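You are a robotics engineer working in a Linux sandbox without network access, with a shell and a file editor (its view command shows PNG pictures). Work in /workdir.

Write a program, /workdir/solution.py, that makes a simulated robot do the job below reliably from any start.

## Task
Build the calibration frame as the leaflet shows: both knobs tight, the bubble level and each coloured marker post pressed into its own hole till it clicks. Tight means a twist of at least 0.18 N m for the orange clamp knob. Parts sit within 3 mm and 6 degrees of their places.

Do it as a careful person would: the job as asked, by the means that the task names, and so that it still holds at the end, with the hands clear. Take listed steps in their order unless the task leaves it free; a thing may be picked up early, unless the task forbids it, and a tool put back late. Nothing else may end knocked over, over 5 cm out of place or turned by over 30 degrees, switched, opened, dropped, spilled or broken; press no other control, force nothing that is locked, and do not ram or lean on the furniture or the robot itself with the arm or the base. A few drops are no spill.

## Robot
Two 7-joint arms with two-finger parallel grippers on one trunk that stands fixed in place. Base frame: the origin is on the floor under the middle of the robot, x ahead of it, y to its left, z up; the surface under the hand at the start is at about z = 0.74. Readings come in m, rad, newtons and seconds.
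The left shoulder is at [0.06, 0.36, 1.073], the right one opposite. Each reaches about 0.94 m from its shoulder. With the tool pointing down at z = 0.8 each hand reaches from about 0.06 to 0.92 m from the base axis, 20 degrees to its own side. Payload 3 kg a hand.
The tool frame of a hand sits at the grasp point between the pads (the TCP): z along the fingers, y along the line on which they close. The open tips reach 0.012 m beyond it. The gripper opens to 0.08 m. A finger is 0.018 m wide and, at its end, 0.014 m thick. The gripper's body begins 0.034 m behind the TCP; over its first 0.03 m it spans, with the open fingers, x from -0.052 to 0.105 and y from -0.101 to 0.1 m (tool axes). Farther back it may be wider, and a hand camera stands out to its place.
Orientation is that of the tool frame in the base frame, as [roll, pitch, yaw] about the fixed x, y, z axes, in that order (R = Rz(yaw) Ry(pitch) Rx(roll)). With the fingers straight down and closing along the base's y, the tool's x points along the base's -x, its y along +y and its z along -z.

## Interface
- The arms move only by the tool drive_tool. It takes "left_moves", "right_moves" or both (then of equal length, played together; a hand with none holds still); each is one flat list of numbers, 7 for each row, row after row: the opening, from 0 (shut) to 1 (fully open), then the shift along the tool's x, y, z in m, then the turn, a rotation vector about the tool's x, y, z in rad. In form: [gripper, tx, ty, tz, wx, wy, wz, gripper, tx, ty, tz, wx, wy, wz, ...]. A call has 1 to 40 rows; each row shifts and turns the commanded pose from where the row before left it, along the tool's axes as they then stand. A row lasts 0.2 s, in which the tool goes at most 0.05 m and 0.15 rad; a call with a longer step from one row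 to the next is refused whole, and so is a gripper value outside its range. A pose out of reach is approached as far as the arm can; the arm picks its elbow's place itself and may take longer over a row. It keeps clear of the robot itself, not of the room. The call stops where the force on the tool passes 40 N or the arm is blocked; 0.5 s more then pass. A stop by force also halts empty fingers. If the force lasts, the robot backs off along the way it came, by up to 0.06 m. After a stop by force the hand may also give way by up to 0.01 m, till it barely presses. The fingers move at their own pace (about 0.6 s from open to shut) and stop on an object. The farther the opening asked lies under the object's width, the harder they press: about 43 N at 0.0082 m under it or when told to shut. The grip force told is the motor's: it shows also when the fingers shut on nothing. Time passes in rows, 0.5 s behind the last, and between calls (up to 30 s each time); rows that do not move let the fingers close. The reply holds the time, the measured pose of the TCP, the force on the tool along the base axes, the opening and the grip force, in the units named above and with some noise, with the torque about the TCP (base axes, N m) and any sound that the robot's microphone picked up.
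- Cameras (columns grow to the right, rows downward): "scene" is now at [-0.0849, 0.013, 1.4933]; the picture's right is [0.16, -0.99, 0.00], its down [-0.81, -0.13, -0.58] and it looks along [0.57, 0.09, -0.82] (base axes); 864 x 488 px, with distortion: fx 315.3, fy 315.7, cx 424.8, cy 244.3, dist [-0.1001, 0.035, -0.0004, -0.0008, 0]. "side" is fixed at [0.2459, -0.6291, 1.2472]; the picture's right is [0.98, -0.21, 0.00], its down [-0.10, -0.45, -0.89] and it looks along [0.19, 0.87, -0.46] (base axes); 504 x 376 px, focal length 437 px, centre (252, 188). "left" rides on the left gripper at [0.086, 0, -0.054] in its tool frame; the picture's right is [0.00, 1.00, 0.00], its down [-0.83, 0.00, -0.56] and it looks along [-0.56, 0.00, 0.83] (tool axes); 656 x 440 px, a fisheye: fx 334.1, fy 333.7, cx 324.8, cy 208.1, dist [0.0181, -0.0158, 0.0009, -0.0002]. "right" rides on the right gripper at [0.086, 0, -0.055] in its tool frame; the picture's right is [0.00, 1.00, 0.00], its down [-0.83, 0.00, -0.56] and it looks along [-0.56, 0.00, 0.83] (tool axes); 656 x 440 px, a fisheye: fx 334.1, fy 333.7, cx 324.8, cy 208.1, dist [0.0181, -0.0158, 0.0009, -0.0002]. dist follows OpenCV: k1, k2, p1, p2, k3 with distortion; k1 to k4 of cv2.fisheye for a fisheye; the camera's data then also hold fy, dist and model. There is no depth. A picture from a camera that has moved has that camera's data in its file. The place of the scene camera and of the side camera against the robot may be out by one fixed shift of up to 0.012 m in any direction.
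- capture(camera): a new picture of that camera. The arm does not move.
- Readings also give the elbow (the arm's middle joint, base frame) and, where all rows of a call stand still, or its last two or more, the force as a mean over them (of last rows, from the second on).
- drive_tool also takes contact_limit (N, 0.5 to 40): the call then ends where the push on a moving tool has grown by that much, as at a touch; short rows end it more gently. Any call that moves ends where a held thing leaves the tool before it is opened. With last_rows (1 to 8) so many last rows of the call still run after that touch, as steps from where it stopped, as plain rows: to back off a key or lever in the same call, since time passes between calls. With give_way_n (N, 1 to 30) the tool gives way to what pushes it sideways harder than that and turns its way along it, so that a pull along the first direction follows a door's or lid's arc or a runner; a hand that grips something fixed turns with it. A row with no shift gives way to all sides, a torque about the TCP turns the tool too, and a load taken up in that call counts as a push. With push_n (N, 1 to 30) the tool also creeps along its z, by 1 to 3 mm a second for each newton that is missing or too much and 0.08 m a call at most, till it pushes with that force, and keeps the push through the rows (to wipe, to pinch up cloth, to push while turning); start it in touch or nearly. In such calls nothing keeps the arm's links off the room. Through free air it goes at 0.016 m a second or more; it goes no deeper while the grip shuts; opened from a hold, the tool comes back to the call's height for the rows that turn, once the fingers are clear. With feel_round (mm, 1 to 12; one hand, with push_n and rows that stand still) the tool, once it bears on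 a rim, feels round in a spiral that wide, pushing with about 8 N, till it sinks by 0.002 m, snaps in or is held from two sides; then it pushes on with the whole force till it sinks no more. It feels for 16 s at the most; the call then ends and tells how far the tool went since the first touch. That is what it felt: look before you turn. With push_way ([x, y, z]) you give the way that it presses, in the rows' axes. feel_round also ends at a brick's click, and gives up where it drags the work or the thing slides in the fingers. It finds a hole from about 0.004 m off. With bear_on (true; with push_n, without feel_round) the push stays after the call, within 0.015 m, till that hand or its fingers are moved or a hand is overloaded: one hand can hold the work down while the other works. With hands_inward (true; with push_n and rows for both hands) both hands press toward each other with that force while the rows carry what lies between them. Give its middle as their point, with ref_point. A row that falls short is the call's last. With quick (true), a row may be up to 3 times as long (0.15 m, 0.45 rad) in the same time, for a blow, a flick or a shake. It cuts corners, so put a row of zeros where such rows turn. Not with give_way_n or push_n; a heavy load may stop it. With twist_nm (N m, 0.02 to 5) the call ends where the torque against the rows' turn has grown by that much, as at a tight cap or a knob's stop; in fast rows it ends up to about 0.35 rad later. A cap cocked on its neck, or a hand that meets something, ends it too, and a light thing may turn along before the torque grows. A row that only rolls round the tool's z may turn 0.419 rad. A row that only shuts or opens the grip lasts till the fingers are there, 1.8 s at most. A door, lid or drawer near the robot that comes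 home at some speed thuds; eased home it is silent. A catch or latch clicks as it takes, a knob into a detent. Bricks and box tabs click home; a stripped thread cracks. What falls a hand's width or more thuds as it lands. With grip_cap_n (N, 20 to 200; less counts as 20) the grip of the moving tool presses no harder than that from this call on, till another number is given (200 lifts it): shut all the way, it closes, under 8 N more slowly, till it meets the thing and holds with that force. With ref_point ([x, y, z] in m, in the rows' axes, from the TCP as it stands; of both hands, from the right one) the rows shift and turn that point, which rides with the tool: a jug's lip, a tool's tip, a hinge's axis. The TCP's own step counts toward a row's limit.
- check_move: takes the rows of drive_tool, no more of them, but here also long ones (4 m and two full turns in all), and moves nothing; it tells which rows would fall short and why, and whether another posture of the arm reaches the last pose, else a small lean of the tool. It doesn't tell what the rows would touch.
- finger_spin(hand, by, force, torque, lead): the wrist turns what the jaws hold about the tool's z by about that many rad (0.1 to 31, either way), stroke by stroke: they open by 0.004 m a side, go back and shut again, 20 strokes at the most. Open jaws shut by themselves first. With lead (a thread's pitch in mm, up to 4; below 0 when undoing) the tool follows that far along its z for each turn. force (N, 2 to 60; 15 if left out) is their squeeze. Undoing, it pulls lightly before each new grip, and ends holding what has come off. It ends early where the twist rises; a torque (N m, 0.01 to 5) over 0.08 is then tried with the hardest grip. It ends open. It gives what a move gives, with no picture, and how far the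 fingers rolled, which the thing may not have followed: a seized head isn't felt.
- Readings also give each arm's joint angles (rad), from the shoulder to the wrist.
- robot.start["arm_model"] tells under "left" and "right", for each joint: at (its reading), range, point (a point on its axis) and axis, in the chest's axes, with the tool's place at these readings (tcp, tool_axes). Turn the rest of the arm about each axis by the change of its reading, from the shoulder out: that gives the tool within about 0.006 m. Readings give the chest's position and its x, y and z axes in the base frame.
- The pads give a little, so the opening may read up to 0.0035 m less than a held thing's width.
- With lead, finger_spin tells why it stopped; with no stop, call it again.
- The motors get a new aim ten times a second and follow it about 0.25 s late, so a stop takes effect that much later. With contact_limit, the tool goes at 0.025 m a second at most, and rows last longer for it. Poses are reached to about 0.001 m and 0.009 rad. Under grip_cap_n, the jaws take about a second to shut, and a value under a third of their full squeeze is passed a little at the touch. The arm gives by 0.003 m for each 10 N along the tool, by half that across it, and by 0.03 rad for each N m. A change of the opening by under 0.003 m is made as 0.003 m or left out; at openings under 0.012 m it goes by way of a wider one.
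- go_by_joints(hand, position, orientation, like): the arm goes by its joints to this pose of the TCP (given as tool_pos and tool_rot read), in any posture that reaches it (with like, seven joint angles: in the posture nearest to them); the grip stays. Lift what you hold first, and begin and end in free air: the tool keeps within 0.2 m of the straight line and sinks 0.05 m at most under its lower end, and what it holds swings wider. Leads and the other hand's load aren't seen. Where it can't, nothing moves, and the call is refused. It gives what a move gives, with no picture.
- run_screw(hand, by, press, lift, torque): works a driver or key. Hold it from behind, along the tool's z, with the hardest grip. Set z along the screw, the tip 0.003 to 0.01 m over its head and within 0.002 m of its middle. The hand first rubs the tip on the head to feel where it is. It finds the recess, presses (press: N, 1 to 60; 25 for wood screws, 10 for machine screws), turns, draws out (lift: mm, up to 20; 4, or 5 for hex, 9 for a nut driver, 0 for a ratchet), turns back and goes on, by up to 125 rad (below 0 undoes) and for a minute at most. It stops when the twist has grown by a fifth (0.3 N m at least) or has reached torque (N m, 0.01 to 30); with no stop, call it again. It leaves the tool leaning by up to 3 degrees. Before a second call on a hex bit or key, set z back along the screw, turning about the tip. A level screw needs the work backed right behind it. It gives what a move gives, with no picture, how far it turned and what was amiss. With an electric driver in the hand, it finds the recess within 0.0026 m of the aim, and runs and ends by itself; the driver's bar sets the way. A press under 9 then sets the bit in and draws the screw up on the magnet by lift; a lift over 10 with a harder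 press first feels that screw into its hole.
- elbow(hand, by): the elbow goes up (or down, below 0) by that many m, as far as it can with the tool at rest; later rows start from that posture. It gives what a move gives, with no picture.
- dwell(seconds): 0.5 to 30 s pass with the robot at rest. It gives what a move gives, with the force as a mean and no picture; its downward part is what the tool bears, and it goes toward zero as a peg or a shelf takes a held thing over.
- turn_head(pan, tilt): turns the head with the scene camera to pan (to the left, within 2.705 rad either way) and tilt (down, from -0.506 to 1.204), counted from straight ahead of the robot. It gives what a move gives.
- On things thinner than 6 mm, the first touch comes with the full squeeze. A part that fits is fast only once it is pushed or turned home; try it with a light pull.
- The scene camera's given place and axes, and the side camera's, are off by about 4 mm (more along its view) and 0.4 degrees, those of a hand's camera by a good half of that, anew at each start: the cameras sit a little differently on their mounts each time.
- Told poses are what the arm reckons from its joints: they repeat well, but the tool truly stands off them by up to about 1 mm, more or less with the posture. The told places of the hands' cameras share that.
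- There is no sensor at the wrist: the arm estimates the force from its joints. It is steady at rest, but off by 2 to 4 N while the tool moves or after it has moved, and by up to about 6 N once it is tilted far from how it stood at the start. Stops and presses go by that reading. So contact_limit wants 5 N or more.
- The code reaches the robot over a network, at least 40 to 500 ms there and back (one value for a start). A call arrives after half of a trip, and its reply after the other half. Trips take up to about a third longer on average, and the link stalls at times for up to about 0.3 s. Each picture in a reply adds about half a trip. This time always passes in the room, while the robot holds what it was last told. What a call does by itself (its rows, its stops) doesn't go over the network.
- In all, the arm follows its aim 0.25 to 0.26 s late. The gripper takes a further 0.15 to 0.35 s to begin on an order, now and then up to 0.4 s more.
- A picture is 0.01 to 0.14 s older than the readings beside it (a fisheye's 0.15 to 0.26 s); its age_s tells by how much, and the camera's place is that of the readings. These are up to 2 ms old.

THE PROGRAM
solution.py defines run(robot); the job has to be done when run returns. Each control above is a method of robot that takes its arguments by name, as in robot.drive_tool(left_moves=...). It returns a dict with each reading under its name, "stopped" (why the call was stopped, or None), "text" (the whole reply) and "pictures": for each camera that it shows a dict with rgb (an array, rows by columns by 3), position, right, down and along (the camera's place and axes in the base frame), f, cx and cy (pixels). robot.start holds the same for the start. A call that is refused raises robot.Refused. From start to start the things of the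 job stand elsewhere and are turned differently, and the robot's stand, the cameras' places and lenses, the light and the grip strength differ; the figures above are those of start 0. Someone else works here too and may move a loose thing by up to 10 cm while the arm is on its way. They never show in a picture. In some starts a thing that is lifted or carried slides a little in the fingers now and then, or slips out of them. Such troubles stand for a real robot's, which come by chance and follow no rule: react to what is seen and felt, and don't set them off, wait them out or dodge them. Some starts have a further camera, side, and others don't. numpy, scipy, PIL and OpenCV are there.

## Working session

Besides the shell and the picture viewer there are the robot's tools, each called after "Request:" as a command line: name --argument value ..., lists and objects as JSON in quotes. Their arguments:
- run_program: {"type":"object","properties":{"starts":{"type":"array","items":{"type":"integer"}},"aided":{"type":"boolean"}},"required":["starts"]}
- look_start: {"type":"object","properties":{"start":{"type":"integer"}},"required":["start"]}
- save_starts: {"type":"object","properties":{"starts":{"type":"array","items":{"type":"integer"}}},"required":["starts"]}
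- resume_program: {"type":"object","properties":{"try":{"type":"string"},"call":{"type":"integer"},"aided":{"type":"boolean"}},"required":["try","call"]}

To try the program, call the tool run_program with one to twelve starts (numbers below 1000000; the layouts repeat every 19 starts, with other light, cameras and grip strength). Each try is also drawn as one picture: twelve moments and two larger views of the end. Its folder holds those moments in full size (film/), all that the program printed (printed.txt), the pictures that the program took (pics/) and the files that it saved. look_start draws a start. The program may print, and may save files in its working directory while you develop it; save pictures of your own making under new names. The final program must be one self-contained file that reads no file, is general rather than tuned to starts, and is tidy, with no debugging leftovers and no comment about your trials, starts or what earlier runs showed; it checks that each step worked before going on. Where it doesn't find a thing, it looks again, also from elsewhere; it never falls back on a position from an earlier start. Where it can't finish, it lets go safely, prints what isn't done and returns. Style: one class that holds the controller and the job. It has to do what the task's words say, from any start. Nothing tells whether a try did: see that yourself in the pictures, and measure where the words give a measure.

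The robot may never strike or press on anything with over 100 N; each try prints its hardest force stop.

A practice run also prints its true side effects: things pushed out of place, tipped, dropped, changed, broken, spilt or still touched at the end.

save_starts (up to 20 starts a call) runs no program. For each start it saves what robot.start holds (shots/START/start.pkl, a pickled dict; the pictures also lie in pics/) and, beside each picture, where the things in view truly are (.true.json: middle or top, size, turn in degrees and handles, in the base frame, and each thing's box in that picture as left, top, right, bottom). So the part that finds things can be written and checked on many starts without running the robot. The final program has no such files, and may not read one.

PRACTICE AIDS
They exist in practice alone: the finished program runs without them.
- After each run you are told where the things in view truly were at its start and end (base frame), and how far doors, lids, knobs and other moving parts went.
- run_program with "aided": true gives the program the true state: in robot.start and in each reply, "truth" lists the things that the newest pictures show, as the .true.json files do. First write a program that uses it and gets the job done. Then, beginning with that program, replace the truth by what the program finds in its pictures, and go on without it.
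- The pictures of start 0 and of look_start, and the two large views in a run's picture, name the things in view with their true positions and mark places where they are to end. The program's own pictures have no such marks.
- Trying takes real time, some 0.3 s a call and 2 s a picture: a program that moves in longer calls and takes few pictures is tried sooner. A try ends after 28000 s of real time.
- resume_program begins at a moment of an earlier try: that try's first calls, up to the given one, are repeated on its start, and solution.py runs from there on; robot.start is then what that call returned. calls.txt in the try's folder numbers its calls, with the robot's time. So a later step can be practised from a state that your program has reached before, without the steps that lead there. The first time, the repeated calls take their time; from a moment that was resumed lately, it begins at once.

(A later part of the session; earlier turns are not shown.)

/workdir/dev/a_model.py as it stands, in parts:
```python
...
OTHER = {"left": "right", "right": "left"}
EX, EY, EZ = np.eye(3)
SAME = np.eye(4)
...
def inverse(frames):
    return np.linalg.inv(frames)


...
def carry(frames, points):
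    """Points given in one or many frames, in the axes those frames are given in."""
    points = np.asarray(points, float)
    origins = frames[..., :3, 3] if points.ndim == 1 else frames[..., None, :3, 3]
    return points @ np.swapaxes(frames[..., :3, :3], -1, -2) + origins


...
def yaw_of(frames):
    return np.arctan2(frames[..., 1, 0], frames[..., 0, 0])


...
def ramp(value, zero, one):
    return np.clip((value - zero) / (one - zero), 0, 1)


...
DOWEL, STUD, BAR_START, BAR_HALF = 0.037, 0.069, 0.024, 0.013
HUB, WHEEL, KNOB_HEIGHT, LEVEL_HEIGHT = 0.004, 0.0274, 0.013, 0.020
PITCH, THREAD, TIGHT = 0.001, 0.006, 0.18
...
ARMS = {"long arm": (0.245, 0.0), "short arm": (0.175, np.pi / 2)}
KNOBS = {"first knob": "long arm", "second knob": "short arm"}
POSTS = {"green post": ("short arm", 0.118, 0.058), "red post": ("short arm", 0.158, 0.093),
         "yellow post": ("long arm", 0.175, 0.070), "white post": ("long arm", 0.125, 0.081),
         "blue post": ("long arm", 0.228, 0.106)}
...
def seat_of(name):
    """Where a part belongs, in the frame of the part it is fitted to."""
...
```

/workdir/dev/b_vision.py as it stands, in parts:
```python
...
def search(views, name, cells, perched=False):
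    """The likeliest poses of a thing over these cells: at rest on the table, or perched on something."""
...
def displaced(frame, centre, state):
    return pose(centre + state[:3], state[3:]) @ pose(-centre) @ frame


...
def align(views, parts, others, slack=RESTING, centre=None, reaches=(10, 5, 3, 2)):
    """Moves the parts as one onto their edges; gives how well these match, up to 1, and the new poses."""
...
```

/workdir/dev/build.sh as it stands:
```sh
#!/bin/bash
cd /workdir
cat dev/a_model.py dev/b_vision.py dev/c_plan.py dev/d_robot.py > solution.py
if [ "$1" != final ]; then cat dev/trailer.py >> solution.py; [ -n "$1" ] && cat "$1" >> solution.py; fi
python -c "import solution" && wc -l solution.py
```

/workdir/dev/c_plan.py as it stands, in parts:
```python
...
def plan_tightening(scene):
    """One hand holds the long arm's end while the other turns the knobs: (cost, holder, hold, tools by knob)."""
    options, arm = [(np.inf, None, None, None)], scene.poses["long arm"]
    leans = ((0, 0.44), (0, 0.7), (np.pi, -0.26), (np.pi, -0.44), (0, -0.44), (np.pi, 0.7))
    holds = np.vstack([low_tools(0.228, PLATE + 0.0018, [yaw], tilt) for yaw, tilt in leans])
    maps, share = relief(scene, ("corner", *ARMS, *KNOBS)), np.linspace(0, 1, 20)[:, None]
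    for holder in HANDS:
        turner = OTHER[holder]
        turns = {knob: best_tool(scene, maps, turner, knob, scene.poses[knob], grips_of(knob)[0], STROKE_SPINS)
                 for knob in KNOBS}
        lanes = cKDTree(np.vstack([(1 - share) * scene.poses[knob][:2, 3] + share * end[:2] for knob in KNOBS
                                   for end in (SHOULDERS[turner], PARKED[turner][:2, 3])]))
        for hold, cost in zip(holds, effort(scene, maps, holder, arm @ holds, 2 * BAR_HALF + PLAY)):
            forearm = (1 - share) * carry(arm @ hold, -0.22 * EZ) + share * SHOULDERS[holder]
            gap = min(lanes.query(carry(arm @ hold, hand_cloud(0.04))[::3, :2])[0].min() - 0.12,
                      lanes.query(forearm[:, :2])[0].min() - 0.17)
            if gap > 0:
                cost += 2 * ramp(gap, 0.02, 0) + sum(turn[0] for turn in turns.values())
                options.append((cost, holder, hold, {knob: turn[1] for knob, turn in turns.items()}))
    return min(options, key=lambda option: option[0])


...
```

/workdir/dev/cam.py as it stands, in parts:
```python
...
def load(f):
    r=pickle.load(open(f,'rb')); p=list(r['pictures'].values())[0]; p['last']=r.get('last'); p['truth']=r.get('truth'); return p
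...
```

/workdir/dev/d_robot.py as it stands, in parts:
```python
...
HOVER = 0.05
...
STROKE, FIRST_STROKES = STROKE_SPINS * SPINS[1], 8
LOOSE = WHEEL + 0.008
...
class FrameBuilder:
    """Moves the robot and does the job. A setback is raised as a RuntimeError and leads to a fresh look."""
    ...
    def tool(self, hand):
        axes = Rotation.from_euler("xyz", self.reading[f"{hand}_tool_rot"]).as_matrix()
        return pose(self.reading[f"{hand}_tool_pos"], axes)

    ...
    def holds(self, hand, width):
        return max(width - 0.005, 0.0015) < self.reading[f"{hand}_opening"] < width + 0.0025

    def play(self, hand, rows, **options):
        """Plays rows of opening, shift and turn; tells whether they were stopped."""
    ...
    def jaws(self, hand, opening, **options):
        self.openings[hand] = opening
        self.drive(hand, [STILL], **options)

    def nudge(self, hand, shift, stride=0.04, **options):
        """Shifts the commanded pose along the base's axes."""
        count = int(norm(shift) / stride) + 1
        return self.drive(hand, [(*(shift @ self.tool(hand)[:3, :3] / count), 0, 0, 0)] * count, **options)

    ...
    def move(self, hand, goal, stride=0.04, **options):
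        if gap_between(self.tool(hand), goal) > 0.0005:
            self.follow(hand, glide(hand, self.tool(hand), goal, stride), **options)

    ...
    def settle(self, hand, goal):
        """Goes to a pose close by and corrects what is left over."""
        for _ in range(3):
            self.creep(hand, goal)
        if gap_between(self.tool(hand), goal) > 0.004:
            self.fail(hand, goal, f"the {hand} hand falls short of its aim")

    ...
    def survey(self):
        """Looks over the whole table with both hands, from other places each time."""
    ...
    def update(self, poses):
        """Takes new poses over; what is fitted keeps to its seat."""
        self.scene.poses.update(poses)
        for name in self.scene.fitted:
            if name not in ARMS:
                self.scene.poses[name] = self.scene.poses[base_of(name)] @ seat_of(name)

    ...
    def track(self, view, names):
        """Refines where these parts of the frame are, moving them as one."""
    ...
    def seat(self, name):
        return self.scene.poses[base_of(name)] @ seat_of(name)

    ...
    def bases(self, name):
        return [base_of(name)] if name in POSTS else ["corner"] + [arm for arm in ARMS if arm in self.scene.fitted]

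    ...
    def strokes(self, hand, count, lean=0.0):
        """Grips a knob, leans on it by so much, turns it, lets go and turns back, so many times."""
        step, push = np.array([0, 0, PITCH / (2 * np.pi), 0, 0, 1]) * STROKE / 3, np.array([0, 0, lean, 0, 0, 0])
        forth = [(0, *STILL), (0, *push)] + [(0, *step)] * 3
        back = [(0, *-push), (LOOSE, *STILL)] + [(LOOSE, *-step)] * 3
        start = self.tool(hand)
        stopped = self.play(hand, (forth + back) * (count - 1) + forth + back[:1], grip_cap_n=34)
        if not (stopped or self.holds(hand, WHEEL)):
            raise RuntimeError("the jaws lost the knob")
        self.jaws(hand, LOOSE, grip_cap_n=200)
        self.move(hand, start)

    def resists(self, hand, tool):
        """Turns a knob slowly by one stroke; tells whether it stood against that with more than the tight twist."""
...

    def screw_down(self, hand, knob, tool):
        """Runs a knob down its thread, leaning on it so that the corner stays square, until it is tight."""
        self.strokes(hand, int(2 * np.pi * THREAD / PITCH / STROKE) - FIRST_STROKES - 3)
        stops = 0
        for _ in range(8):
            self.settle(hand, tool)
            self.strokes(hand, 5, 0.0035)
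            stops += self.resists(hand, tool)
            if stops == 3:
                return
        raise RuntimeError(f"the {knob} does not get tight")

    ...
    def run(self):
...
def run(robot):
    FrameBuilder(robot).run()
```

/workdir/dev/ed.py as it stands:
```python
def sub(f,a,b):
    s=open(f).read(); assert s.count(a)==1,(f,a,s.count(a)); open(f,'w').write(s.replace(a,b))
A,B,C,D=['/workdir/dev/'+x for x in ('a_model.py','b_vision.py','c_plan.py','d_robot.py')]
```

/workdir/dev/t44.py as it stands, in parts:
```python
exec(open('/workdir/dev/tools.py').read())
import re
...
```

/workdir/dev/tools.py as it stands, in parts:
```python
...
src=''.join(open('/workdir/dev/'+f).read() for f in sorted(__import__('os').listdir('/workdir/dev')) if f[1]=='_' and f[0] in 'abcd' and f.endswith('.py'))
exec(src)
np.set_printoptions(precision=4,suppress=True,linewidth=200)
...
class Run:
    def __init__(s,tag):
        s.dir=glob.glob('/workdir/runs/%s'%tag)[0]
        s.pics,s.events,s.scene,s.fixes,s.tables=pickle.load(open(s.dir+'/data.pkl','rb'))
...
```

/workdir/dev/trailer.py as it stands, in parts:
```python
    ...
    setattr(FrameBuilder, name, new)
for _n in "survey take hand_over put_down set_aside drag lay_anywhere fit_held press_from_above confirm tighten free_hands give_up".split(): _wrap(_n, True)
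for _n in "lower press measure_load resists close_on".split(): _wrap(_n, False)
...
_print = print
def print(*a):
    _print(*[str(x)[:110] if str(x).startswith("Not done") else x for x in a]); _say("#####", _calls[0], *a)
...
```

Request:
run_program --starts '[130,124,123,121]' --aided true

```text
start 130: the program ran to its end; ended at 1348 s after 669 calls; force stops 0; side effects: none; picture: runs/047_start130/film.png
truly, at the start (base frame, m): steel corner piece middle [0.552, 0.224, 0.758], turned 107.0 degrees; long frame arm middle [0.638, 0.335, 0.753], turned 179.0 degrees; short frame arm middle [0.708, 0.146, 0.753], turned -127.0 degrees; orange clamp knob middle [0.436, 0.183, 0.746], turned -27.0 degrees; orange clamp knob middle [0.436, 0.086, 0.746], turned 119.0 degrees; bubble level middle [0.542, 0.0, 0.75], turned -62.0 degrees; yellow marker post middle [0.511, -0.091, 0.748], turned -180.0 degrees; red marker post middle [0.547, -0.18, 0.791], turned 180.0 degrees; green marker post middle [0.634, -0.063, 0.748], turned -101.0 degrees; blue marker post middle [0.643, -0.18, 0.797], turned 180.0 degrees; white marker post middle [0.691, -0.18, 0.785], turned 180.0 degrees; calibration frame leaflet middle [0.897, 0.021, 0.873], turned -92.0 degrees; white spacer middle [0.495, -0.475, 0.753], turned -90.0 degrees
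truly, at the end (base frame, m): steel corner piece middle [0.623, 0.103, 0.759], turned -134.0 degrees; long frame arm middle [0.528, 0.05, 0.753], turned -135.0 degrees; short frame arm middle [0.695, 0.078, 0.753], turned -43.0 degrees; orange clamp knob middle [0.672, 0.098, 0.777], turned -120.0 degrees; orange clamp knob middle [0.574, 0.097, 0.772], turned 57.0 degrees; bubble level middle [0.542, 0.0, 0.75], turned -62.0 degrees; yellow marker post middle [0.511, -0.091, 0.748], turned -180.0 degrees; red marker post middle [0.547, -0.18, 0.791], turned 180.0 degrees; green marker post middle [0.634, -0.063, 0.748], turned -101.0 degrees; blue marker post middle [0.643, -0.18, 0.797], turned 180.0 degrees; white marker post middle [0.691, -0.18, 0.785], turned 180.0 degrees; white spacer middle [0.495, -0.53, 0.753], turned -90.0 degrees; white spacer middle [0.495, -0.475, 0.753], turned -90.0 degrees
Setback: the jaws lost the knob.
Setback: the hands can't hold the frame and turn the knobs where it stands.
Setback: the hands can't hold the frame and turn the knobs where it stands.
Setback: the hands can't hold the frame and turn the knobs where it stands.
Setback: the hands can't hold the frame and turn the knobs where it stands.
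Setback: the hands can't hold the frame and turn the knobs where it stands.
Setback: the hands can't hold the frame and turn the knobs where it stands.
Setback: the hands can't hold the frame and turn the knobs where it stands.
Setback: the hands can't hold the frame and turn the knobs where it stands.
Setback: the hands can't hold the frame and turn the knobs where it stands.
Setback: the hands can't hold the frame and turn the knobs where it stands.
Not done: the level is not fitted; the green post is not fitted; the red post is not fitted; the yellow post i
calls 669 pics 141 sim 1348 real 1525 cpu 266 asides 0

start 124: the program ran to its end; ended at 1035 s after 436 calls; force stops 1, the hardest at 40 N; side effects: cf long is still touched; picture: runs/047_start124/film.png
truly, at the start (base frame, m): steel corner piece middle [0.592, -0.007, 0.758], turned -172.0 degrees; long frame arm middle [0.687, 0.249, 0.753], turned 73.0 degrees; short frame arm middle [0.487, 0.176, 0.753], turned -157.0 degrees; orange clamp knob middle [0.67, -0.175, 0.746], turned -10.0 degrees; orange clamp knob middle [0.491, -0.059, 0.746], turned 173.0 degrees; bubble level middle [0.723, -0.092, 0.75], turned -44.0 degrees; yellow marker post middle [0.743, -0.261, 0.748], turned 107.0 degrees; red marker post middle [0.547, -0.33, 0.791], turned 180.0 degrees; green marker post middle [0.492, -0.174, 0.748], turned 172.0 degrees; blue marker post middle [0.643, -0.33, 0.797], turned -180.0 degrees; white marker post middle [0.691, -0.33, 0.785], turned -180.0 degrees; white spacer middle [0.495, -0.68, 0.753], turned -90.0 degrees; white spacer middle [0.495, -0.625, 0.753], turned -90.0 degrees; battery pack middle [0.585, -0.65, 0.751], turned -90.0 degrees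; gear motor middle [0.585, -0.773, 0.752], turned 90.0 degrees; calibration frame leaflet middle [0.911, -0.056, 0.873], turned -96.0 degrees
truly, at the end (base frame, m): steel corner piece middle [0.655, -0.011, 0.759], turned 118.0 degrees; long frame arm middle [0.631, 0.094, 0.753], turned 119.0 degrees; short frame arm middle [0.61, -0.072, 0.753], turned -150.0 degrees; orange clamp knob middle [0.664, 0.037, 0.772], turned -99.0 degrees; orange clamp knob middle [0.636, -0.056, 0.777], turned 87.0 degrees; bubble level middle [0.723, -0.092, 0.75], turned -44.0 degrees; yellow marker post middle [0.743, -0.261, 0.748], turned 107.0 degrees; red marker post middle [0.547, -0.33, 0.791], turned 180.0 degrees; green marker post middle [0.492, -0.174, 0.748], turned 172.0 degrees; blue marker post middle [0.643, -0.33, 0.797], turned -180.0 degrees; white marker post middle [0.691, -0.33, 0.785], turned -180.0 degrees; calibration frame leaflet middle [0.911, -0.056, 0.873], turned -96.0 degrees
Setback: the jaws lost the knob.
'g0 -0.6/-0.5 | s5 0.3/0.9 | s10 1.3/1.7 | s10 2.0/0.4 | hov 2.4/0.6 | cor -0.2/0.6 | g -0.5/0.2 | l(0.49) -1.7/-0.7 | l(0.09) -1.9/-0.9 | l(0.55) 0.4/1.1 | l(0.40) 0.5/0.1 | l(0.59) 0.9/-0.9 | g0 0.6/1.9 | s5 0.5/1.9 | s10 0.7/2.1 | s10 0.6/2.0 | hov 1.1/1.3 | cor 0.9/2.1 | g 0.7/1.9 | l(0.33) 0.7/1.9 | l(0.26) 0.6/1.8 | l(0.06) 0.6/1.5 | l(0.19) 0.7/1.5 | l(0.15) 0.7/1.5 | l(0.06) 0.7/1.4 | l(0.01) 0.7/1.4 | tw1 | r 0.7/1.3 | l5 0.6/1.2 | tw1 | r 0.7/1.2 | l5 0.7/1.1 | end 1.0/1.4'
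calls 436 pics 69 sim 1034 real 1507 cpu 81 asides 0

start 123: the program ran to its end; ended at 998 s after 448 calls; force stops 0; side effects: cf long is still touched; picture: runs/047_start123/film.png
truly, at the start (base frame, m): steel corner piece middle [0.703, 0.021, 0.758], turned -94.0 degrees; long frame arm middle [0.799, 0.194, 0.753], turned -148.0 degrees; short frame arm middle [0.672, 0.383, 0.753], turned 116.0 degrees; orange clamp knob middle [0.537, 0.007, 0.746], turned -105.0 degrees; orange clamp knob middle [0.826, -0.04, 0.746], turned 118.0 degrees; bubble level middle [0.804, -0.222, 0.75], turned -65.0 degrees; yellow marker post middle [0.812, -0.111, 0.748], turned 41.0 degrees; red marker post middle [0.647, -0.28, 0.791], turned 180.0 degrees; green marker post middle [0.668, -0.342, 0.748], turned 96.0 degrees; blue marker post middle [0.743, -0.28, 0.797], turned -180.0 degrees; white marker post middle [0.791, -0.28, 0.785], turned -180.0 degrees; white spacer middle [0.595, -0.575, 0.753], turned -90.0 degrees; battery pack middle [0.685, -0.6, 0.751], turned -90.0 degrees; white spacer middle [0.595, -0.63, 0.753], turned -90.0 degrees; motor board middle [0.775, -0.6, 0.749], turned -90.0 degrees; calibration frame leaflet middle [0.982, -0.14, 0.873], turned -91.0 degrees
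truly, at the end (base frame, m): steel corner piece middle [0.654, 0.027, 0.759], turned 121.0 degrees; long frame arm middle [0.625, 0.13, 0.753], turned 123.0 degrees; short frame arm middle [0.611, -0.036, 0.753], turned -148.0 degrees; orange clamp knob middle [0.66, 0.075, 0.772], turned -172.0 degrees; orange clamp knob middle [0.636, -0.019, 0.777], turned 59.0 degrees; bubble level middle [0.804, -0.222, 0.75], turned -65.0 degrees; yellow marker post middle [0.812, -0.111, 0.748], turned 41.0 degrees; red marker post middle [0.647, -0.28, 0.791], turned 180.0 degrees; green marker post middle [0.668, -0.342, 0.748], turned 96.0 degrees; blue marker post middle [0.743, -0.28, 0.797], turned -180.0 degrees; white marker post middle [0.791, -0.28, 0.785], turned -180.0 degrees; calibration frame leaflet middle [0.982, -0.14, 0.873], turned -91.0 degrees
Setback: the jaws lost the knob.
'g0 -2.1/-1.3 | s5 -1.5/-0.9 | s10 -1.8/-0.6 | s10 -1.8/-0.8 | hov -0.5/-0.5 | cor -0.0/-0.5 | g -0.4/-0.8 | l(0.02) -0.7/-0.7 | l(0.12) -0.2/0.1 | l(0.14) 1.8/0.8 | l(0.19) 1.8/0.1 | l(0.64) -3.1/-1.1 | g0 1.0/1.4 | s5 1.8/1.4 | s10 1.0/1.6 | s10 1.1/1.9 | hov 2.1/0.9 | cor 2.1/1.9 | g 1.0/1.7 | l(-0.05) 1.8/1.7 | l(-0.19) 2.0/1.8 | l(-0.16) 1.9/1.8 | l(-0.09) 1.9/1.7 | l(0.04) 2.0/1.7 | l(-0.06) 1.9/1.6 | l(0.08) 2.2/1.9 | tw1 | r 1.5/1.6 | l5 1.7/1.5 | tw1 | r 1.8/1.5 | l5 2.1/1.3 | end 2.1/1.3'
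calls 448 pics 71 sim 998 real 1423 cpu 93 asides 1

start 121: the program ran to its end; ended at 631 s after 302 calls; force stops 0; side effects: cf long is still touched; picture: runs/047_start121/film.png
truly, at the start (base frame, m): steel corner piece middle [0.605, 0.124, 0.758], turned 84.0 degrees; long frame arm middle [0.574, 0.416, 0.753], turned -150.0 degrees; short frame arm middle [0.628, 0.257, 0.753], turned 4.0 degrees; orange clamp knob middle [0.5, 0.16, 0.746], turned 52.0 degrees; orange clamp knob middle [0.647, -0.046, 0.746], turned 85.0 degrees; bubble level middle [0.437, -0.258, 0.75], turned -63.0 degrees; yellow marker post middle [0.488, 0.077, 0.748], turned -16.0 degrees; red marker post middle [0.547, -0.18, 0.791], turned 180.0 degrees; green marker post middle [0.556, -0.018, 0.748], turned 32.0 degrees; blue marker post middle [0.643, -0.18, 0.797], turned -180.0 degrees; white marker post middle [0.691, -0.18, 0.785], turned -180.0 degrees; white spacer middle [0.495, -0.475, 0.753], turned -90.0 degrees; battery pack middle [0.585, -0.5, 0.751], turned -90.0 degrees; calibration frame leaflet middle [0.892, 0.189, 0.873], turned -80.0 degrees; motor board middle [0.675, -0.5, 0.749], turned -90.0 degrees; white spacer middle [0.495, -0.53, 0.753], turned -90.0 degrees
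truly, at the end (base frame, m): steel corner piece middle [0.633, 0.141, 0.759], turned -60.0 degrees; long frame arm middle [0.657, 0.035, 0.753], turned -61.0 degrees; short frame arm middle [0.677, 0.202, 0.753], turned 30.0 degrees; orange clamp knob middle [0.651, 0.187, 0.777], turned -21.0 degrees; orange clamp knob middle [0.626, 0.093, 0.772], turned 72.0 degrees; bubble level middle [0.437, -0.258, 0.75], turned -63.0 degrees; yellow marker post middle [0.488, 0.077, 0.748], turned -16.0 degrees; red marker post middle [0.547, -0.18, 0.791], turned 180.0 degrees; green marker post middle [0.556, -0.018, 0.748], turned 32.0 degrees; blue marker post middle [0.643, -0.18, 0.797], turned -180.0 degrees; white marker post middle [0.691, -0.18, 0.785], turned -180.0 degrees; calibration frame leaflet middle [0.892, 0.189, 0.873], turned -80.0 degrees
'g0 0.9/0.5 | s5 0.7/0.4 | s10 1.8/1.6 | s10 1.8/1.4 | hov 1.5/1.0 | cor 0.1/1.0 | g 0.3/1.3 | l(-0.13) -0.3/0.5 | l(0.06) -0.5/0.4 | l(-0.19) -1.3/-0.2 | l(-0.01) -1.3/0.0 | l(-0.18) -1.3/-0.0 | l(-0.35) -1.4/0.1 | l(-0.09) -1.3/0.2 | tw1 | r -1.4/1.5 | l5 -1.3/-0.6 | tw1 | r -1.3/-0.6 | l5 -1.4/-0.3 | end -1.5/-0.5'
calls 302 pics 45 sim 631 real 925 cpu 58 asides 0
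```

```bash
cd /workdir; for s in 130 123; do echo == $s; awk '/tighten\(\)/{f=1} f' runs/047_start$s/log.txt | grep -v "fit p" | head -26 | cut -c1-150; done; python - <<'E'
import pickle,numpy as np,re
for s in (130,124,123):
    L=open('/workdir/runs/047_start%d/log.txt'%s).read(); c=int(re.search(r'##### (\d+) Setback: the jaws lost',L).group(1))
    S=pickle.load(open('/workdir/runs/047_start%d/states.pkl'%s,'rb'))
    print('==',s)
    for n,name,k,r in S:
        if c-11<=n<=c+1 and name=='drive_tool':
            h='left' if 'left_moves' in k else 'right'; o='left' if h=='right' else 'right'
            m=np.array(k.get(h+'_moves',[0]*7)).reshape(-1,7)
            print(n,h[0],len(m),np.round(np.array(r[h+'_tool_pos'])*1000,1),r[h+'_ft_force'],r[h+'_ft_torque'],r[h+'_opening'],r[h+'_finger_force'],'|',r[o+'_opening'],r[o+'_ft_force'],str(r['stopped'])[:40])
E
```

```text
== 130
175 321s tighten()
186   lower(right,0.7699,0.0050,[-0.0035, 0.002, 1.0]) -> -0.0000  z=29.9 F=[0.1, 0.0, -0.5] o=41.0 g=0.0
188  close_on(right,<[462.0, -18.5, 769.9] y-120 t25>,.) -> None  z=29.8 F=[-0.5, -1.0, -0.8] o=25.8 g=28.2
195   lower(left,0.7812,0.0050,[0.0001, 0.0001, 1.0]) -> -0.0006  z=40.6 F=[2.3, 0.3, 1.1] o=41.5 g=0.0
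197  close_on(left,<[541.3, 120.8, 781.2] y135 t0>,.) -> None  z=40.7 F=[1.6, -1.0, 0.2] o=26.5 g=28.9
   SQ g0 L 0.77 S 0.67 corner -120.90 [540.4 121.7] [541.4 120.4 780.8]
   SQ s5 L 0.78 S 0.70 corner -120.96 [540.8 122.2] [540.6 120.  780.3]
   SQ s10 L 1.29 S 1.24 corner -121.27 [540.1 122.4] [541.3 120.6 779.7]
   SQ s10 L 1.75 S 1.56 corner -121.51 [539.9 122.8] [543.1 121.9 779.2]
   SQ hov L 1.84 S 1.67 corner -121.66 [540.1 122.5] [541.2 120.4 831. ]
   SQ cor L 0.03 S 1.68 corner -121.62 [539.9 122.5] [540.4 120.9 830.5]
   SQ g L -0.09 S 0.13 corner -121.53 [539.8 122.8] [541.3 120.5 781.1]
   SQ l(-0.02) L -0.09 S 0.12 corner -121.51 [539.6 122.9] [540.5 120.4 781.1]
   SQ l(-0.06) L -0.14 S 0.11 corner -121.49 [539.6 122.7] [541.3 120.  781.5]
   SQ l(-0.20) L -0.12 S 0.06 corner -121.41 [539.6 122.5] [543.4 121.1 781.5]
   SQ l(-0.02) L -0.10 S 0.06 corner -121.46 [540.3 122.6] [546.2 121.8 781.6]
   SQ l(-0.19) L -0.16 S 0.02 corner -121.93 [541.9 122.9] [548.1 122.4 783.9]
   SQ l(-0.56) L -0.19 S 0.07 corner -124.24 [551.2 119.5] [548.8 129.1 782.1]
   ! 265 ['stopped in row 6 (left hand): the held thing left the tool']
   SQ l(-0.47) L -0.17 S 0.07 corner -126.58 [555.2 114.2] [548.8 129.1 782.5]
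  tw 0
   SQ r L -8.36 S -1.50 corner -120.86 [547.1 116. ] [541.5 120.8 781.5]
##### 280 Setback: the jaws lost the knob.
280 551s free_hands()
284 557s survey()
322 623s tighten()
== 123
196 402s tighten()
207   lower(left,0.7710,0.0050,[0.0013, 0.0007, 1.0]) -> 0.0004  z=31.4 F=[1.4, 1.7, 1.0] o=41.0 g=0.1
209  close_on(left,<[566.7, 201.4, 771.0] y119 t25>,.) -> None  z=31.5 F=[1.7, 1.8, 0.8] o=25.9 g=24.0
217   lower(right,0.7819,0.0050,[0.0011, 0.0003, 1.0]) -> -0.0006  z=41.3 F=[1.2, 0.3, 0.5] o=41.6 g=0.0
219  close_on(right,<[643.0, 59.2, 781.9] y-76 t0>,.) -> None  z=41.5 F=[2.2, 1.0, -0.2] o=27.3 g=24.0
   SQ g0 L -2.08 S -1.35 corner 119.94 [641.7  58.9] [643.3  58.5 781.5]
   SQ s5 L -1.47 S -0.89 corner 119.65 [642.4  59. ] [643.3  58.  781.1]
   SQ s10 L -1.76 S -0.60 corner 119.34 [642.5  59.2] [643.   57.6 781.2]
   SQ s10 L -1.82 S -0.82 corner 119.42 [641.8  59.2] [644.6  57.1 780.7]
   SQ hov L -0.54 S -0.55 corner 119.16 [642.1  59.4] [643.2  58.8 831.4]
   SQ cor L -0.01 S -0.50 corner 119.14 [642.2  59.5] [642.4  59.  831.6]
   SQ g L -0.45 S -0.81 corner 119.40 [641.5  59.2] [643.1  59.3 781.9]
   SQ l(0.02) L -0.70 S -0.67 corner 119.27 [641.9  59.3] [644.8  58.7 780.9]
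   SQ l(0.12) L -0.22 S 0.10 corner 118.62 [642.9  59.7] [646.2  58.4 780.8]
   SQ l(0.14) L 1.83 S 0.80 corner 117.97 [643.4  60.3] [648.7  57.2 781.4]
   SQ l(0.19) L 1.80 S 0.11 corner 118.09 [644.5  59.9] [652.   54.2 782.8]
   ! 275 ['stopped in row 6 (right hand): the held thing left the tool']
   SQ l(0.64) L -3.11 S -1.06 corner 124.24 [637.  56.] [654.2  49.1 781.9]
##### 280 Setback: the jaws lost the knob.
280 607s free_hands()
284 614s survey()
322 690s tighten()
330   lower(left,0.7705,0.0050,[-0.0003, -0.0002, 1.0]) -> 0.0001  z=30.6 F=[2.0, 2.0, 0.9] o=40.7 g=0.2
332  close_on(left,<[568.2, 207.3, 770.5] y125 t25>,.) -> None  z=30.8 F=[3.1, 1.0, 1.2] o=25.9 g=23.8
341   lower(right,0.7819,0.0050,[-0.0008, -0.0003, 1.0]) -> -0.0006  z=41.3 F=[1.3, -0.1, 0.0] o=41.0 g=0.0
342  close_on(right,<[659.8, 76.0, 781.9] y-71 t0>,.) -> None  z=41.3 F=[4.1, 0.7, 0.5] o=26.9 g=24.6
== 130
270 l 1 [546.3 130.8 781.6] [-7.4, 3.1, 1.3] [-0.03, -0.16, 0.14] 0.0 22.5 | 0.0263 [7.2, -1.3, -1.2] None
271 l 8 [551.5 134.3 782.5] [9.6, 8.9, -0.5] [0.02, 0.02, 0.06] 0.0 22.5 | 0.0263 [-1.1, -8.3, -1.3] None
272 l 1 [547.8 133.6 781.6] [-1.5, 9.3, 1.7] [0.18, 0.17, 0.12] 0.0338 0.0 | 0.0267 [1.7, -8.9, -1.4] None
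273 l 10 [542.1 115.8 782.7] [1.5, -1.4, -0.3] [0.18, 0.23, 0.07] 0.035 0.1 | 0.0268 [-0.1, -6.4, 0.5] None
274 l 1 [541.4 120.8 781. ] [1.3, -2.0, -0.1] [0.23, 0.11, 0.13] 0.035 0.0 | 0.0269 [0.2, -6.5, -0.3] None
275 l 1 [541.4 121.  780.5] [1.6, -1.5, -0.3] [0.21, 0.17, 0.15] 0.035 0.0 | 0.0269 [0.1, -6.1, -1.3] None
276 l 1 [541.5 120.9 781.7] [1.5, -1.1, -0.4] [0.11, 0.2, 0.1] 0.035 0.0 | 0.0269 [0.2, -5.9, -1.2] None
279 l 40 [541.4 121.2 781.6] [1.4, -0.6, -0.5] [0.03, 0.06, 0.03] 0.035 0.0 | 0.029 [4.9, -3.1, -0.8] None
280 l 6 [541.1 121.3 780.7] [0.6, -1.6, -1.0] [0.06, 0.07, 0.03] 0.0 22.3 | 0.029 [4.4, -3.4, -0.9] None
281 l 1 [537.4 122.  780.7] [-8.6, 2.0, 2.0] [0.12, 0.13, -0.06] 0.0331 0.1 | 0.029 [5.8, -3.6, -0.8] None
== 124
257 r 6 [647.1  14.1 782.4] [-15.6, -1.6, 3.8] [0.22, 0.05, 0.27] 0.0264 34.3 | 0.0257 [4.2, 2.7, 0.3] None
258 r 1 [646.7  14.  782.4] [-0.8, -0.6, -0.7] [0.15, -0.1, -0.03] 0.0355 0.1 | 0.0257 [1.2, 0.3, 0.0] None
259 r 9 [657.2  11.5 782.1] [-5.3, -0.1, -1.5] [0.11, -0.11, -0.02] 0.0362 1.6 | 0.0257 [2.2, 0.0, 0.0] None
262 r 6 [654.6   8.3 779. ] [-2.2, -1.3, -1.7] [-0.12, -0.09, 0.06] 0.0 25.3 | 0.0266 [-0.6, 0.9, 0.0] stopped in row 6 (right hand): the held 
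263 r 1 [655.2   8.4 778.9] [-0.1, -0.9, -1.2] [0.06, -0.17, 0.0] 0.035 0.3 | 0.0266 [-0.2, 0.5, 0.1] None
264 r 9 [659.8   6.8 781.7] [3.0, -9.0, -2.1] [0.05, -0.13, -0.24] 0.0353 0.3 | 0.0264 [-1.3, 3.0, 0.4] None
267 r 6 [655.8   6.6 779.7] [-6.3, -12.5, 0.6] [0.08, 0.03, 0.01] 0.0 25.1 | 0.0257 [-0.8, 10.7, 0.4] None
268 l 1 [574.9 162.2 770.8] [0.3, 4.3, 0.5] [-0.2, -0.19, 0.25] 0.0403 1.0 | 0.0 [-3.0, -6.6, -2.8] None
== 123
270 r 6 [645.1  59.7 779.2] [-4.4, 3.9, -0.5] [-0.14, 0.14, 0.1] 0.0266 23.9 | 0.0259 [3.2, 2.5, -0.9] None
271 r 1 [645.   59.7 779.2] [0.9, 0.1, -0.5] [-0.17, 0.14, 0.0] 0.0356 0.0 | 0.0259 [2.3, 1.6, -0.9] None
272 r 9 [651.9  54.2 782.7] [-1.9, 1.7, -1.0] [-0.29, 0.25, 0.03] 0.036 1.0 | 0.0259 [2.5, 0.9, -0.3] None
275 r 6 [650.3  54.2 780.9] [0.9, -1.3, 0.1] [-0.12, 0.26, 0.16] 0.0 18.5 | 0.0272 [1.9, 2.4, -0.2] stopped in row 6 (right hand): the held 
276 r 1 [650.3  54.3 780.9] [2.3, -0.8, 0.3] [-0.06, 0.3, 0.19] 0.035 0.0 | 0.0271 [-0.3, 4.1, 1.6] None
277 r 9 [654.3  48.9 781.9] [2.2, -5.8, -1.0] [-0.42, 0.04, 0.08] 0.0352 0.1 | 0.0271 [2.4, 4.9, -0.2] None
280 r 6 [650.3  53.5 779.8] [0.1, -1.4, -2.5] [-0.06, 0.23, 0.09] 0.0 18.6 | 0.0269 [2.5, 5.0, 0.0] None
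281 l 1 [567.7 205.  771.6] [1.2, 1.3, -0.4] [-0.38, 0.03, 0.05] 0.0407 0.1 | 0.0 [0.0, -1.1, -2.3] None
```

```bash
cd /workdir; mkdir -p dev/bak10 && cp dev/[abcd]_*.py dev/bak10/; cat > dev/t45.py <<'E'
exec(open('/workdir/dev/tools.py').read().replace("exec(src)","exec(src.replace('            if gap > ','            GAPS.append((round(gap,3),round(float(cost),1),holder,round(float(sum(t[0] for t in turns.values())),1)))\\n            if gap > '))"))
for tag in sys.argv[1:]:
  for d in sorted(glob.glob('/workdir/runs/%s'%tag)):
    r=Run(d.split('/')[-1]); sc=SimpleNamespace(**r.scene); GAPS=[]
    sc.poses={k:v for k,v in sc.poses.items() if k not in POSTS or k not in sc.fitted}
    c=plan_tightening(sc)[0]; G=sorted([g for g in GAPS if np.isfinite(g[1]+g[3])],reverse=True)
    print(d[-12:],'%.1f'%c,[(float(g[0]),g[1],g[2][0]) for g in G[:3]])
E
python dev/t45.py 047_start130 '046_start*' '045_start*' | cut -c1-140
```

```text
047_start130 inf [(-0.005, 0.0, 'r'), (-0.014, 0.0, 'r'), (-0.022, 0.9, 'r')]
046_start124 1.2 [(0.009, 0.0, 'l'), (-0.003, 0.0, 'l'), (-0.158, 0.0, 'l')]
046_start125 1.2 [(0.008, 0.0, 'r'), (-0.003, 0.0, 'r'), (-0.152, 0.1, 'l')]
046_start126 1.4 [(0.009, 0.0, 'l'), (-0.002, 0.0, 'l'), (-0.016, 0.6, 'l')]
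046_start127 1.2 [(0.009, 0.1, 'r'), (-0.002, 0.1, 'r'), (-0.016, 0.7, 'r')]
046_start128 2.6 [(0.009, 1.5, 'r'), (-0.002, 0.0, 'r'), (-0.154, 0.2, 'l')]
046_start129 2.9 [(0.008, 0.0, 'l'), (-0.003, 0.0, 'l'), (-0.016, 0.6, 'l')]
046_start130 1.1 [(0.009, 0.0, 'r'), (-0.002, 0.0, 'r'), (-0.157, 0.7, 'l')]
046_start131 1.0 [(0.01, 0.0, 'l'), (-0.002, 0.0, 'l'), (-0.015, 0.6, 'l')]
045_start116 1.3 [(0.008, 0.0, 'l'), (-0.003, 0.0, 'l'), (-0.158, 0.0, 'l')]
045_start117 2.1 [(0.009, 0.0, 'l'), (-0.002, 0.0, 'l'), (-0.016, 0.7, 'l')]
045_start118 2.6 [(0.009, 1.5, 'r'), (-0.003, 0.0, 'r'), (-0.016, 0.8, 'r')]
045_start119 1.1 [(0.009, 0.0, 'r'), (-0.002, 0.0, 'r'), (-0.016, 2.0, 'r')]
045_start120 1.1 [(0.009, 0.0, 'r'), (-0.002, 0.0, 'r'), (-0.016, 0.7, 'r')]
045_start121 inf [(-0.001, 0.0, 'r'), (-0.009, 0.0, 'r'), (-0.021, 0.9, 'r')]
045_start122 1.1 [(0.009, 0.0, 'r'), (-0.003, 0.0, 'r'), (-0.016, 0.8, 'r')]
045_start123 1.4 [(0.008, 0.0, 'l'), (-0.004, 0.0, 'l'), (-0.159, 0.0, 'l')]
```

```bash
cd /workdir; python - <<'E'
exec(open('dev/ed.py').read())
sub(C,'''            if gap > 0:
                cost += 2 * ramp(gap, 0.02, 0) + sum(turn[0] for turn in turns.values())
''','''            if gap > -0.025:
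                cost += 100 * max(0.02 - gap, 0) + 20 * (gap < 0.003) + sum(turn[0] for turn in turns.values())
''')
sub(D,'''        start = self.tool(hand)
        stopped = self.play(hand, (forth + back) * (count - 1) + forth + back[:1], grip_cap_n=34)
        if not (stopped or self.holds(hand, WHEEL)):
            raise RuntimeError("the jaws lost the knob")
        self.jaws(hand, LOOSE, grip_cap_n=200)
        self.move(hand, start)
''','''        start = self.tool(hand)
        stopped = self.play(hand, (forth + back) * (count - 1) + forth + back[:1], grip_cap_n=34)
        if not (stopped or self.holds(hand, WHEEL)):
            raise RuntimeError("the jaws lost the knob")
        self.jaws(hand, LOOSE, grip_cap_n=200)
        if stopped or self.play(hand, back[2:]):
            self.move(hand, start)
''')
sub(D,'''    def screw_down(self, hand, knob, tool):
        """Runs a knob down its thread, leaning on it so that the corner stays square, until it is tight."""
        self.strokes(hand, int(2 * np.pi * THREAD / PITCH / STROKE) - FIRST_STROKES - 3)
        stops = 0
        for _ in range(8):
            self.settle(hand, tool)
            self.strokes(hand, 5, 0.0035)
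''','''    def square(self, arm, turner):
        """Takes out an arm's skew in the play of its holes. The holder turns the long arm and what is clamped to it."""
        holder, height, poses = OTHER[turner], self.height(turner), self.scene.poses
        self.nudge(turner, HOVER * EZ, 0.015)
        view = self.look(turner)
        self.track(view, self.bases("level"))
        for name in ("corner", *ARMS):
            self.update(align([view], {name: poses[name]}, poses, reaches=(5, 3, 2, 2))[1])
        skew = np.clip(yaw_of(inverse(self.seat(arm)) @ poses[arm]), -0.035, 0.035)
        turn, held = (-skew, [arm]) if arm == "long arm" else (skew, ["long arm", "corner"])
        motion = displaced(SAME, carry(poses[arm], (DOWEL + STUD) / 2 * EX), np.r_[0 * EZ, turn * EZ])
        self.move(holder, motion @ self.tool(holder))
        self.update({name: motion @ poses[name] for name in held})
        self.lower(turner, height, 0.005)

    def screw_down(self, hand, knob, tool):
        """Runs a knob nearly down, squares its arm, and turns on, leaning on the knob, until it is tight."""
        self.strokes(hand, int(2 * np.pi * THREAD / PITCH / STROKE) - FIRST_STROKES - 3)
        self.square(KNOBS[knob], hand)
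        stops = 0
        for _ in range(8):
            self.strokes(hand, 5, 0.0035)
''')
E
sed -i 's/confirm tighten free_hands/confirm tighten square free_hands/' dev/trailer.py
cat > dev/m_sq.py <<'E'
def _main(b):
    rec=[]
    def meas(hand,tag):
        v=b.look(hand); P=b.scene.poses
        P=P|align([v],{k:P[k] for k in ('corner',*ARMS)},P)[1]
        Q={k:align([v],{k:P[k]},P,reaches=(5,3,2,2))[1][k] for k in ('corner',*ARMS)}
        e=[yaw_of(inverse(Q['corner']@seat_of(x))@Q[x]) for x in ARMS]
        rec.append('%s %.1f/%.1f'%(tag,*np.degrees(e)))
    sq,cf,adv,lw=b.square,b.confirm,b.advance,b.lower
    def square(arm,hand):
        def lower(*a):
            meas(hand,'cor'); return lw(*a)
        def look(h):
            v=FrameBuilder.look(b,h); del b.look; meas(h,'pre'); return v
        b.lower=lower; b.look=look
        try: sq(arm,hand)
        finally: del b.lower
    def confirm(name,hand):
        cf(name,hand)
        if name in b.tight: meas(hand,'tight')
    def advance():
        if len(b.tight)==2:
            b.survey(); P=b.scene.poses
            raise KeyError(' | '.join(rec)+' | survey %.1f/%.1f'%tuple(np.degrees(yaw_of(inverse(P['corner']@seat_of(x))@P[x])) for x in ARMS))
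        adv()
    b.square,b.confirm,b.advance=square,confirm,advance
    try: b.run()
    except KeyError as e: _print(e)
E
dev/build.sh dev/m_sq.py; sed -n '/def resists/,/def tighten/p' dev/d_robot.py; python dev/t45.py 047_start130 045_start121 046_start128| cut -c1-140
```

```text
2037 solution.py
    def resists(self, hand, tool):
        """Turns a knob slowly by one stroke; tells whether it stood against that with more than the tight twist."""
        self.jaws(hand, 0)
        stopped = self.drive(hand, [(0, 0, 0, 0, 0, STROKE / 8)] * 8, twist_nm=1.25 * TIGHT)
        self.jaws(hand, LOOSE)
        self.move(hand, tool)
        self.settle(hand, tool)
        return stopped

    def square(self, arm, turner):
        """Takes out an arm's skew in the play of its holes. The holder turns the long arm and what is clamped to it."""
        holder, height, poses = OTHER[turner], self.height(turner), self.scene.poses
        self.nudge(turner, HOVER * EZ, 0.015)
        view = self.look(turner)
        self.track(view, self.bases("level"))
        for name in ("corner", *ARMS):
            self.update(align([view], {name: poses[name]}, poses, reaches=(5, 3, 2, 2))[1])
        skew = np.clip(yaw_of(inverse(self.seat(arm)) @ poses[arm]), -0.035, 0.035)
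        turn, held = (-skew, [arm]) if arm == "long arm" else (skew, ["long arm", "corner"])
        motion = displaced(SAME, carry(poses[arm], (DOWEL + STUD) / 2 * EX), np.r_[0 * EZ, turn * EZ])
        self.move(holder, motion @ self.tool(holder))
        self.update({name: motion @ poses[name] for name in held})
        self.lower(turner, height, 0.005)

    def screw_down(self, hand, knob, tool):
        """Runs a knob nearly down, squares its arm, and turns on, leaning on the knob, until it is tight."""
        self.strokes(hand, int(2 * np.pi * THREAD / PITCH / STROKE) - FIRST_STROKES - 3)
        self.square(KNOBS[knob], hand)
        stops = 0
        for _ in range(8):
            self.strokes(hand, 5, 0.0035)
            stops += self.resists(hand, tool)
            if stops == 3:
                return
        raise RuntimeError(f"the {knob} does not get tight")

    def tighten(self):
047_start130 22.5 [(-0.005, 0.0, 'r'), (-0.014, 0.0, 'r'), (-0.022, 0.9, 'r')]
045_start121 22.1 [(-0.001, 0.0, 'r'), (-0.009, 0.0, 'r'), (-0.021, 0.9, 'r')]
046_start128 2.6 [(0.009, 1.5, 'r'), (-0.002, 0.0, 'r'), (-0.154, 0.2, 'l')]
```

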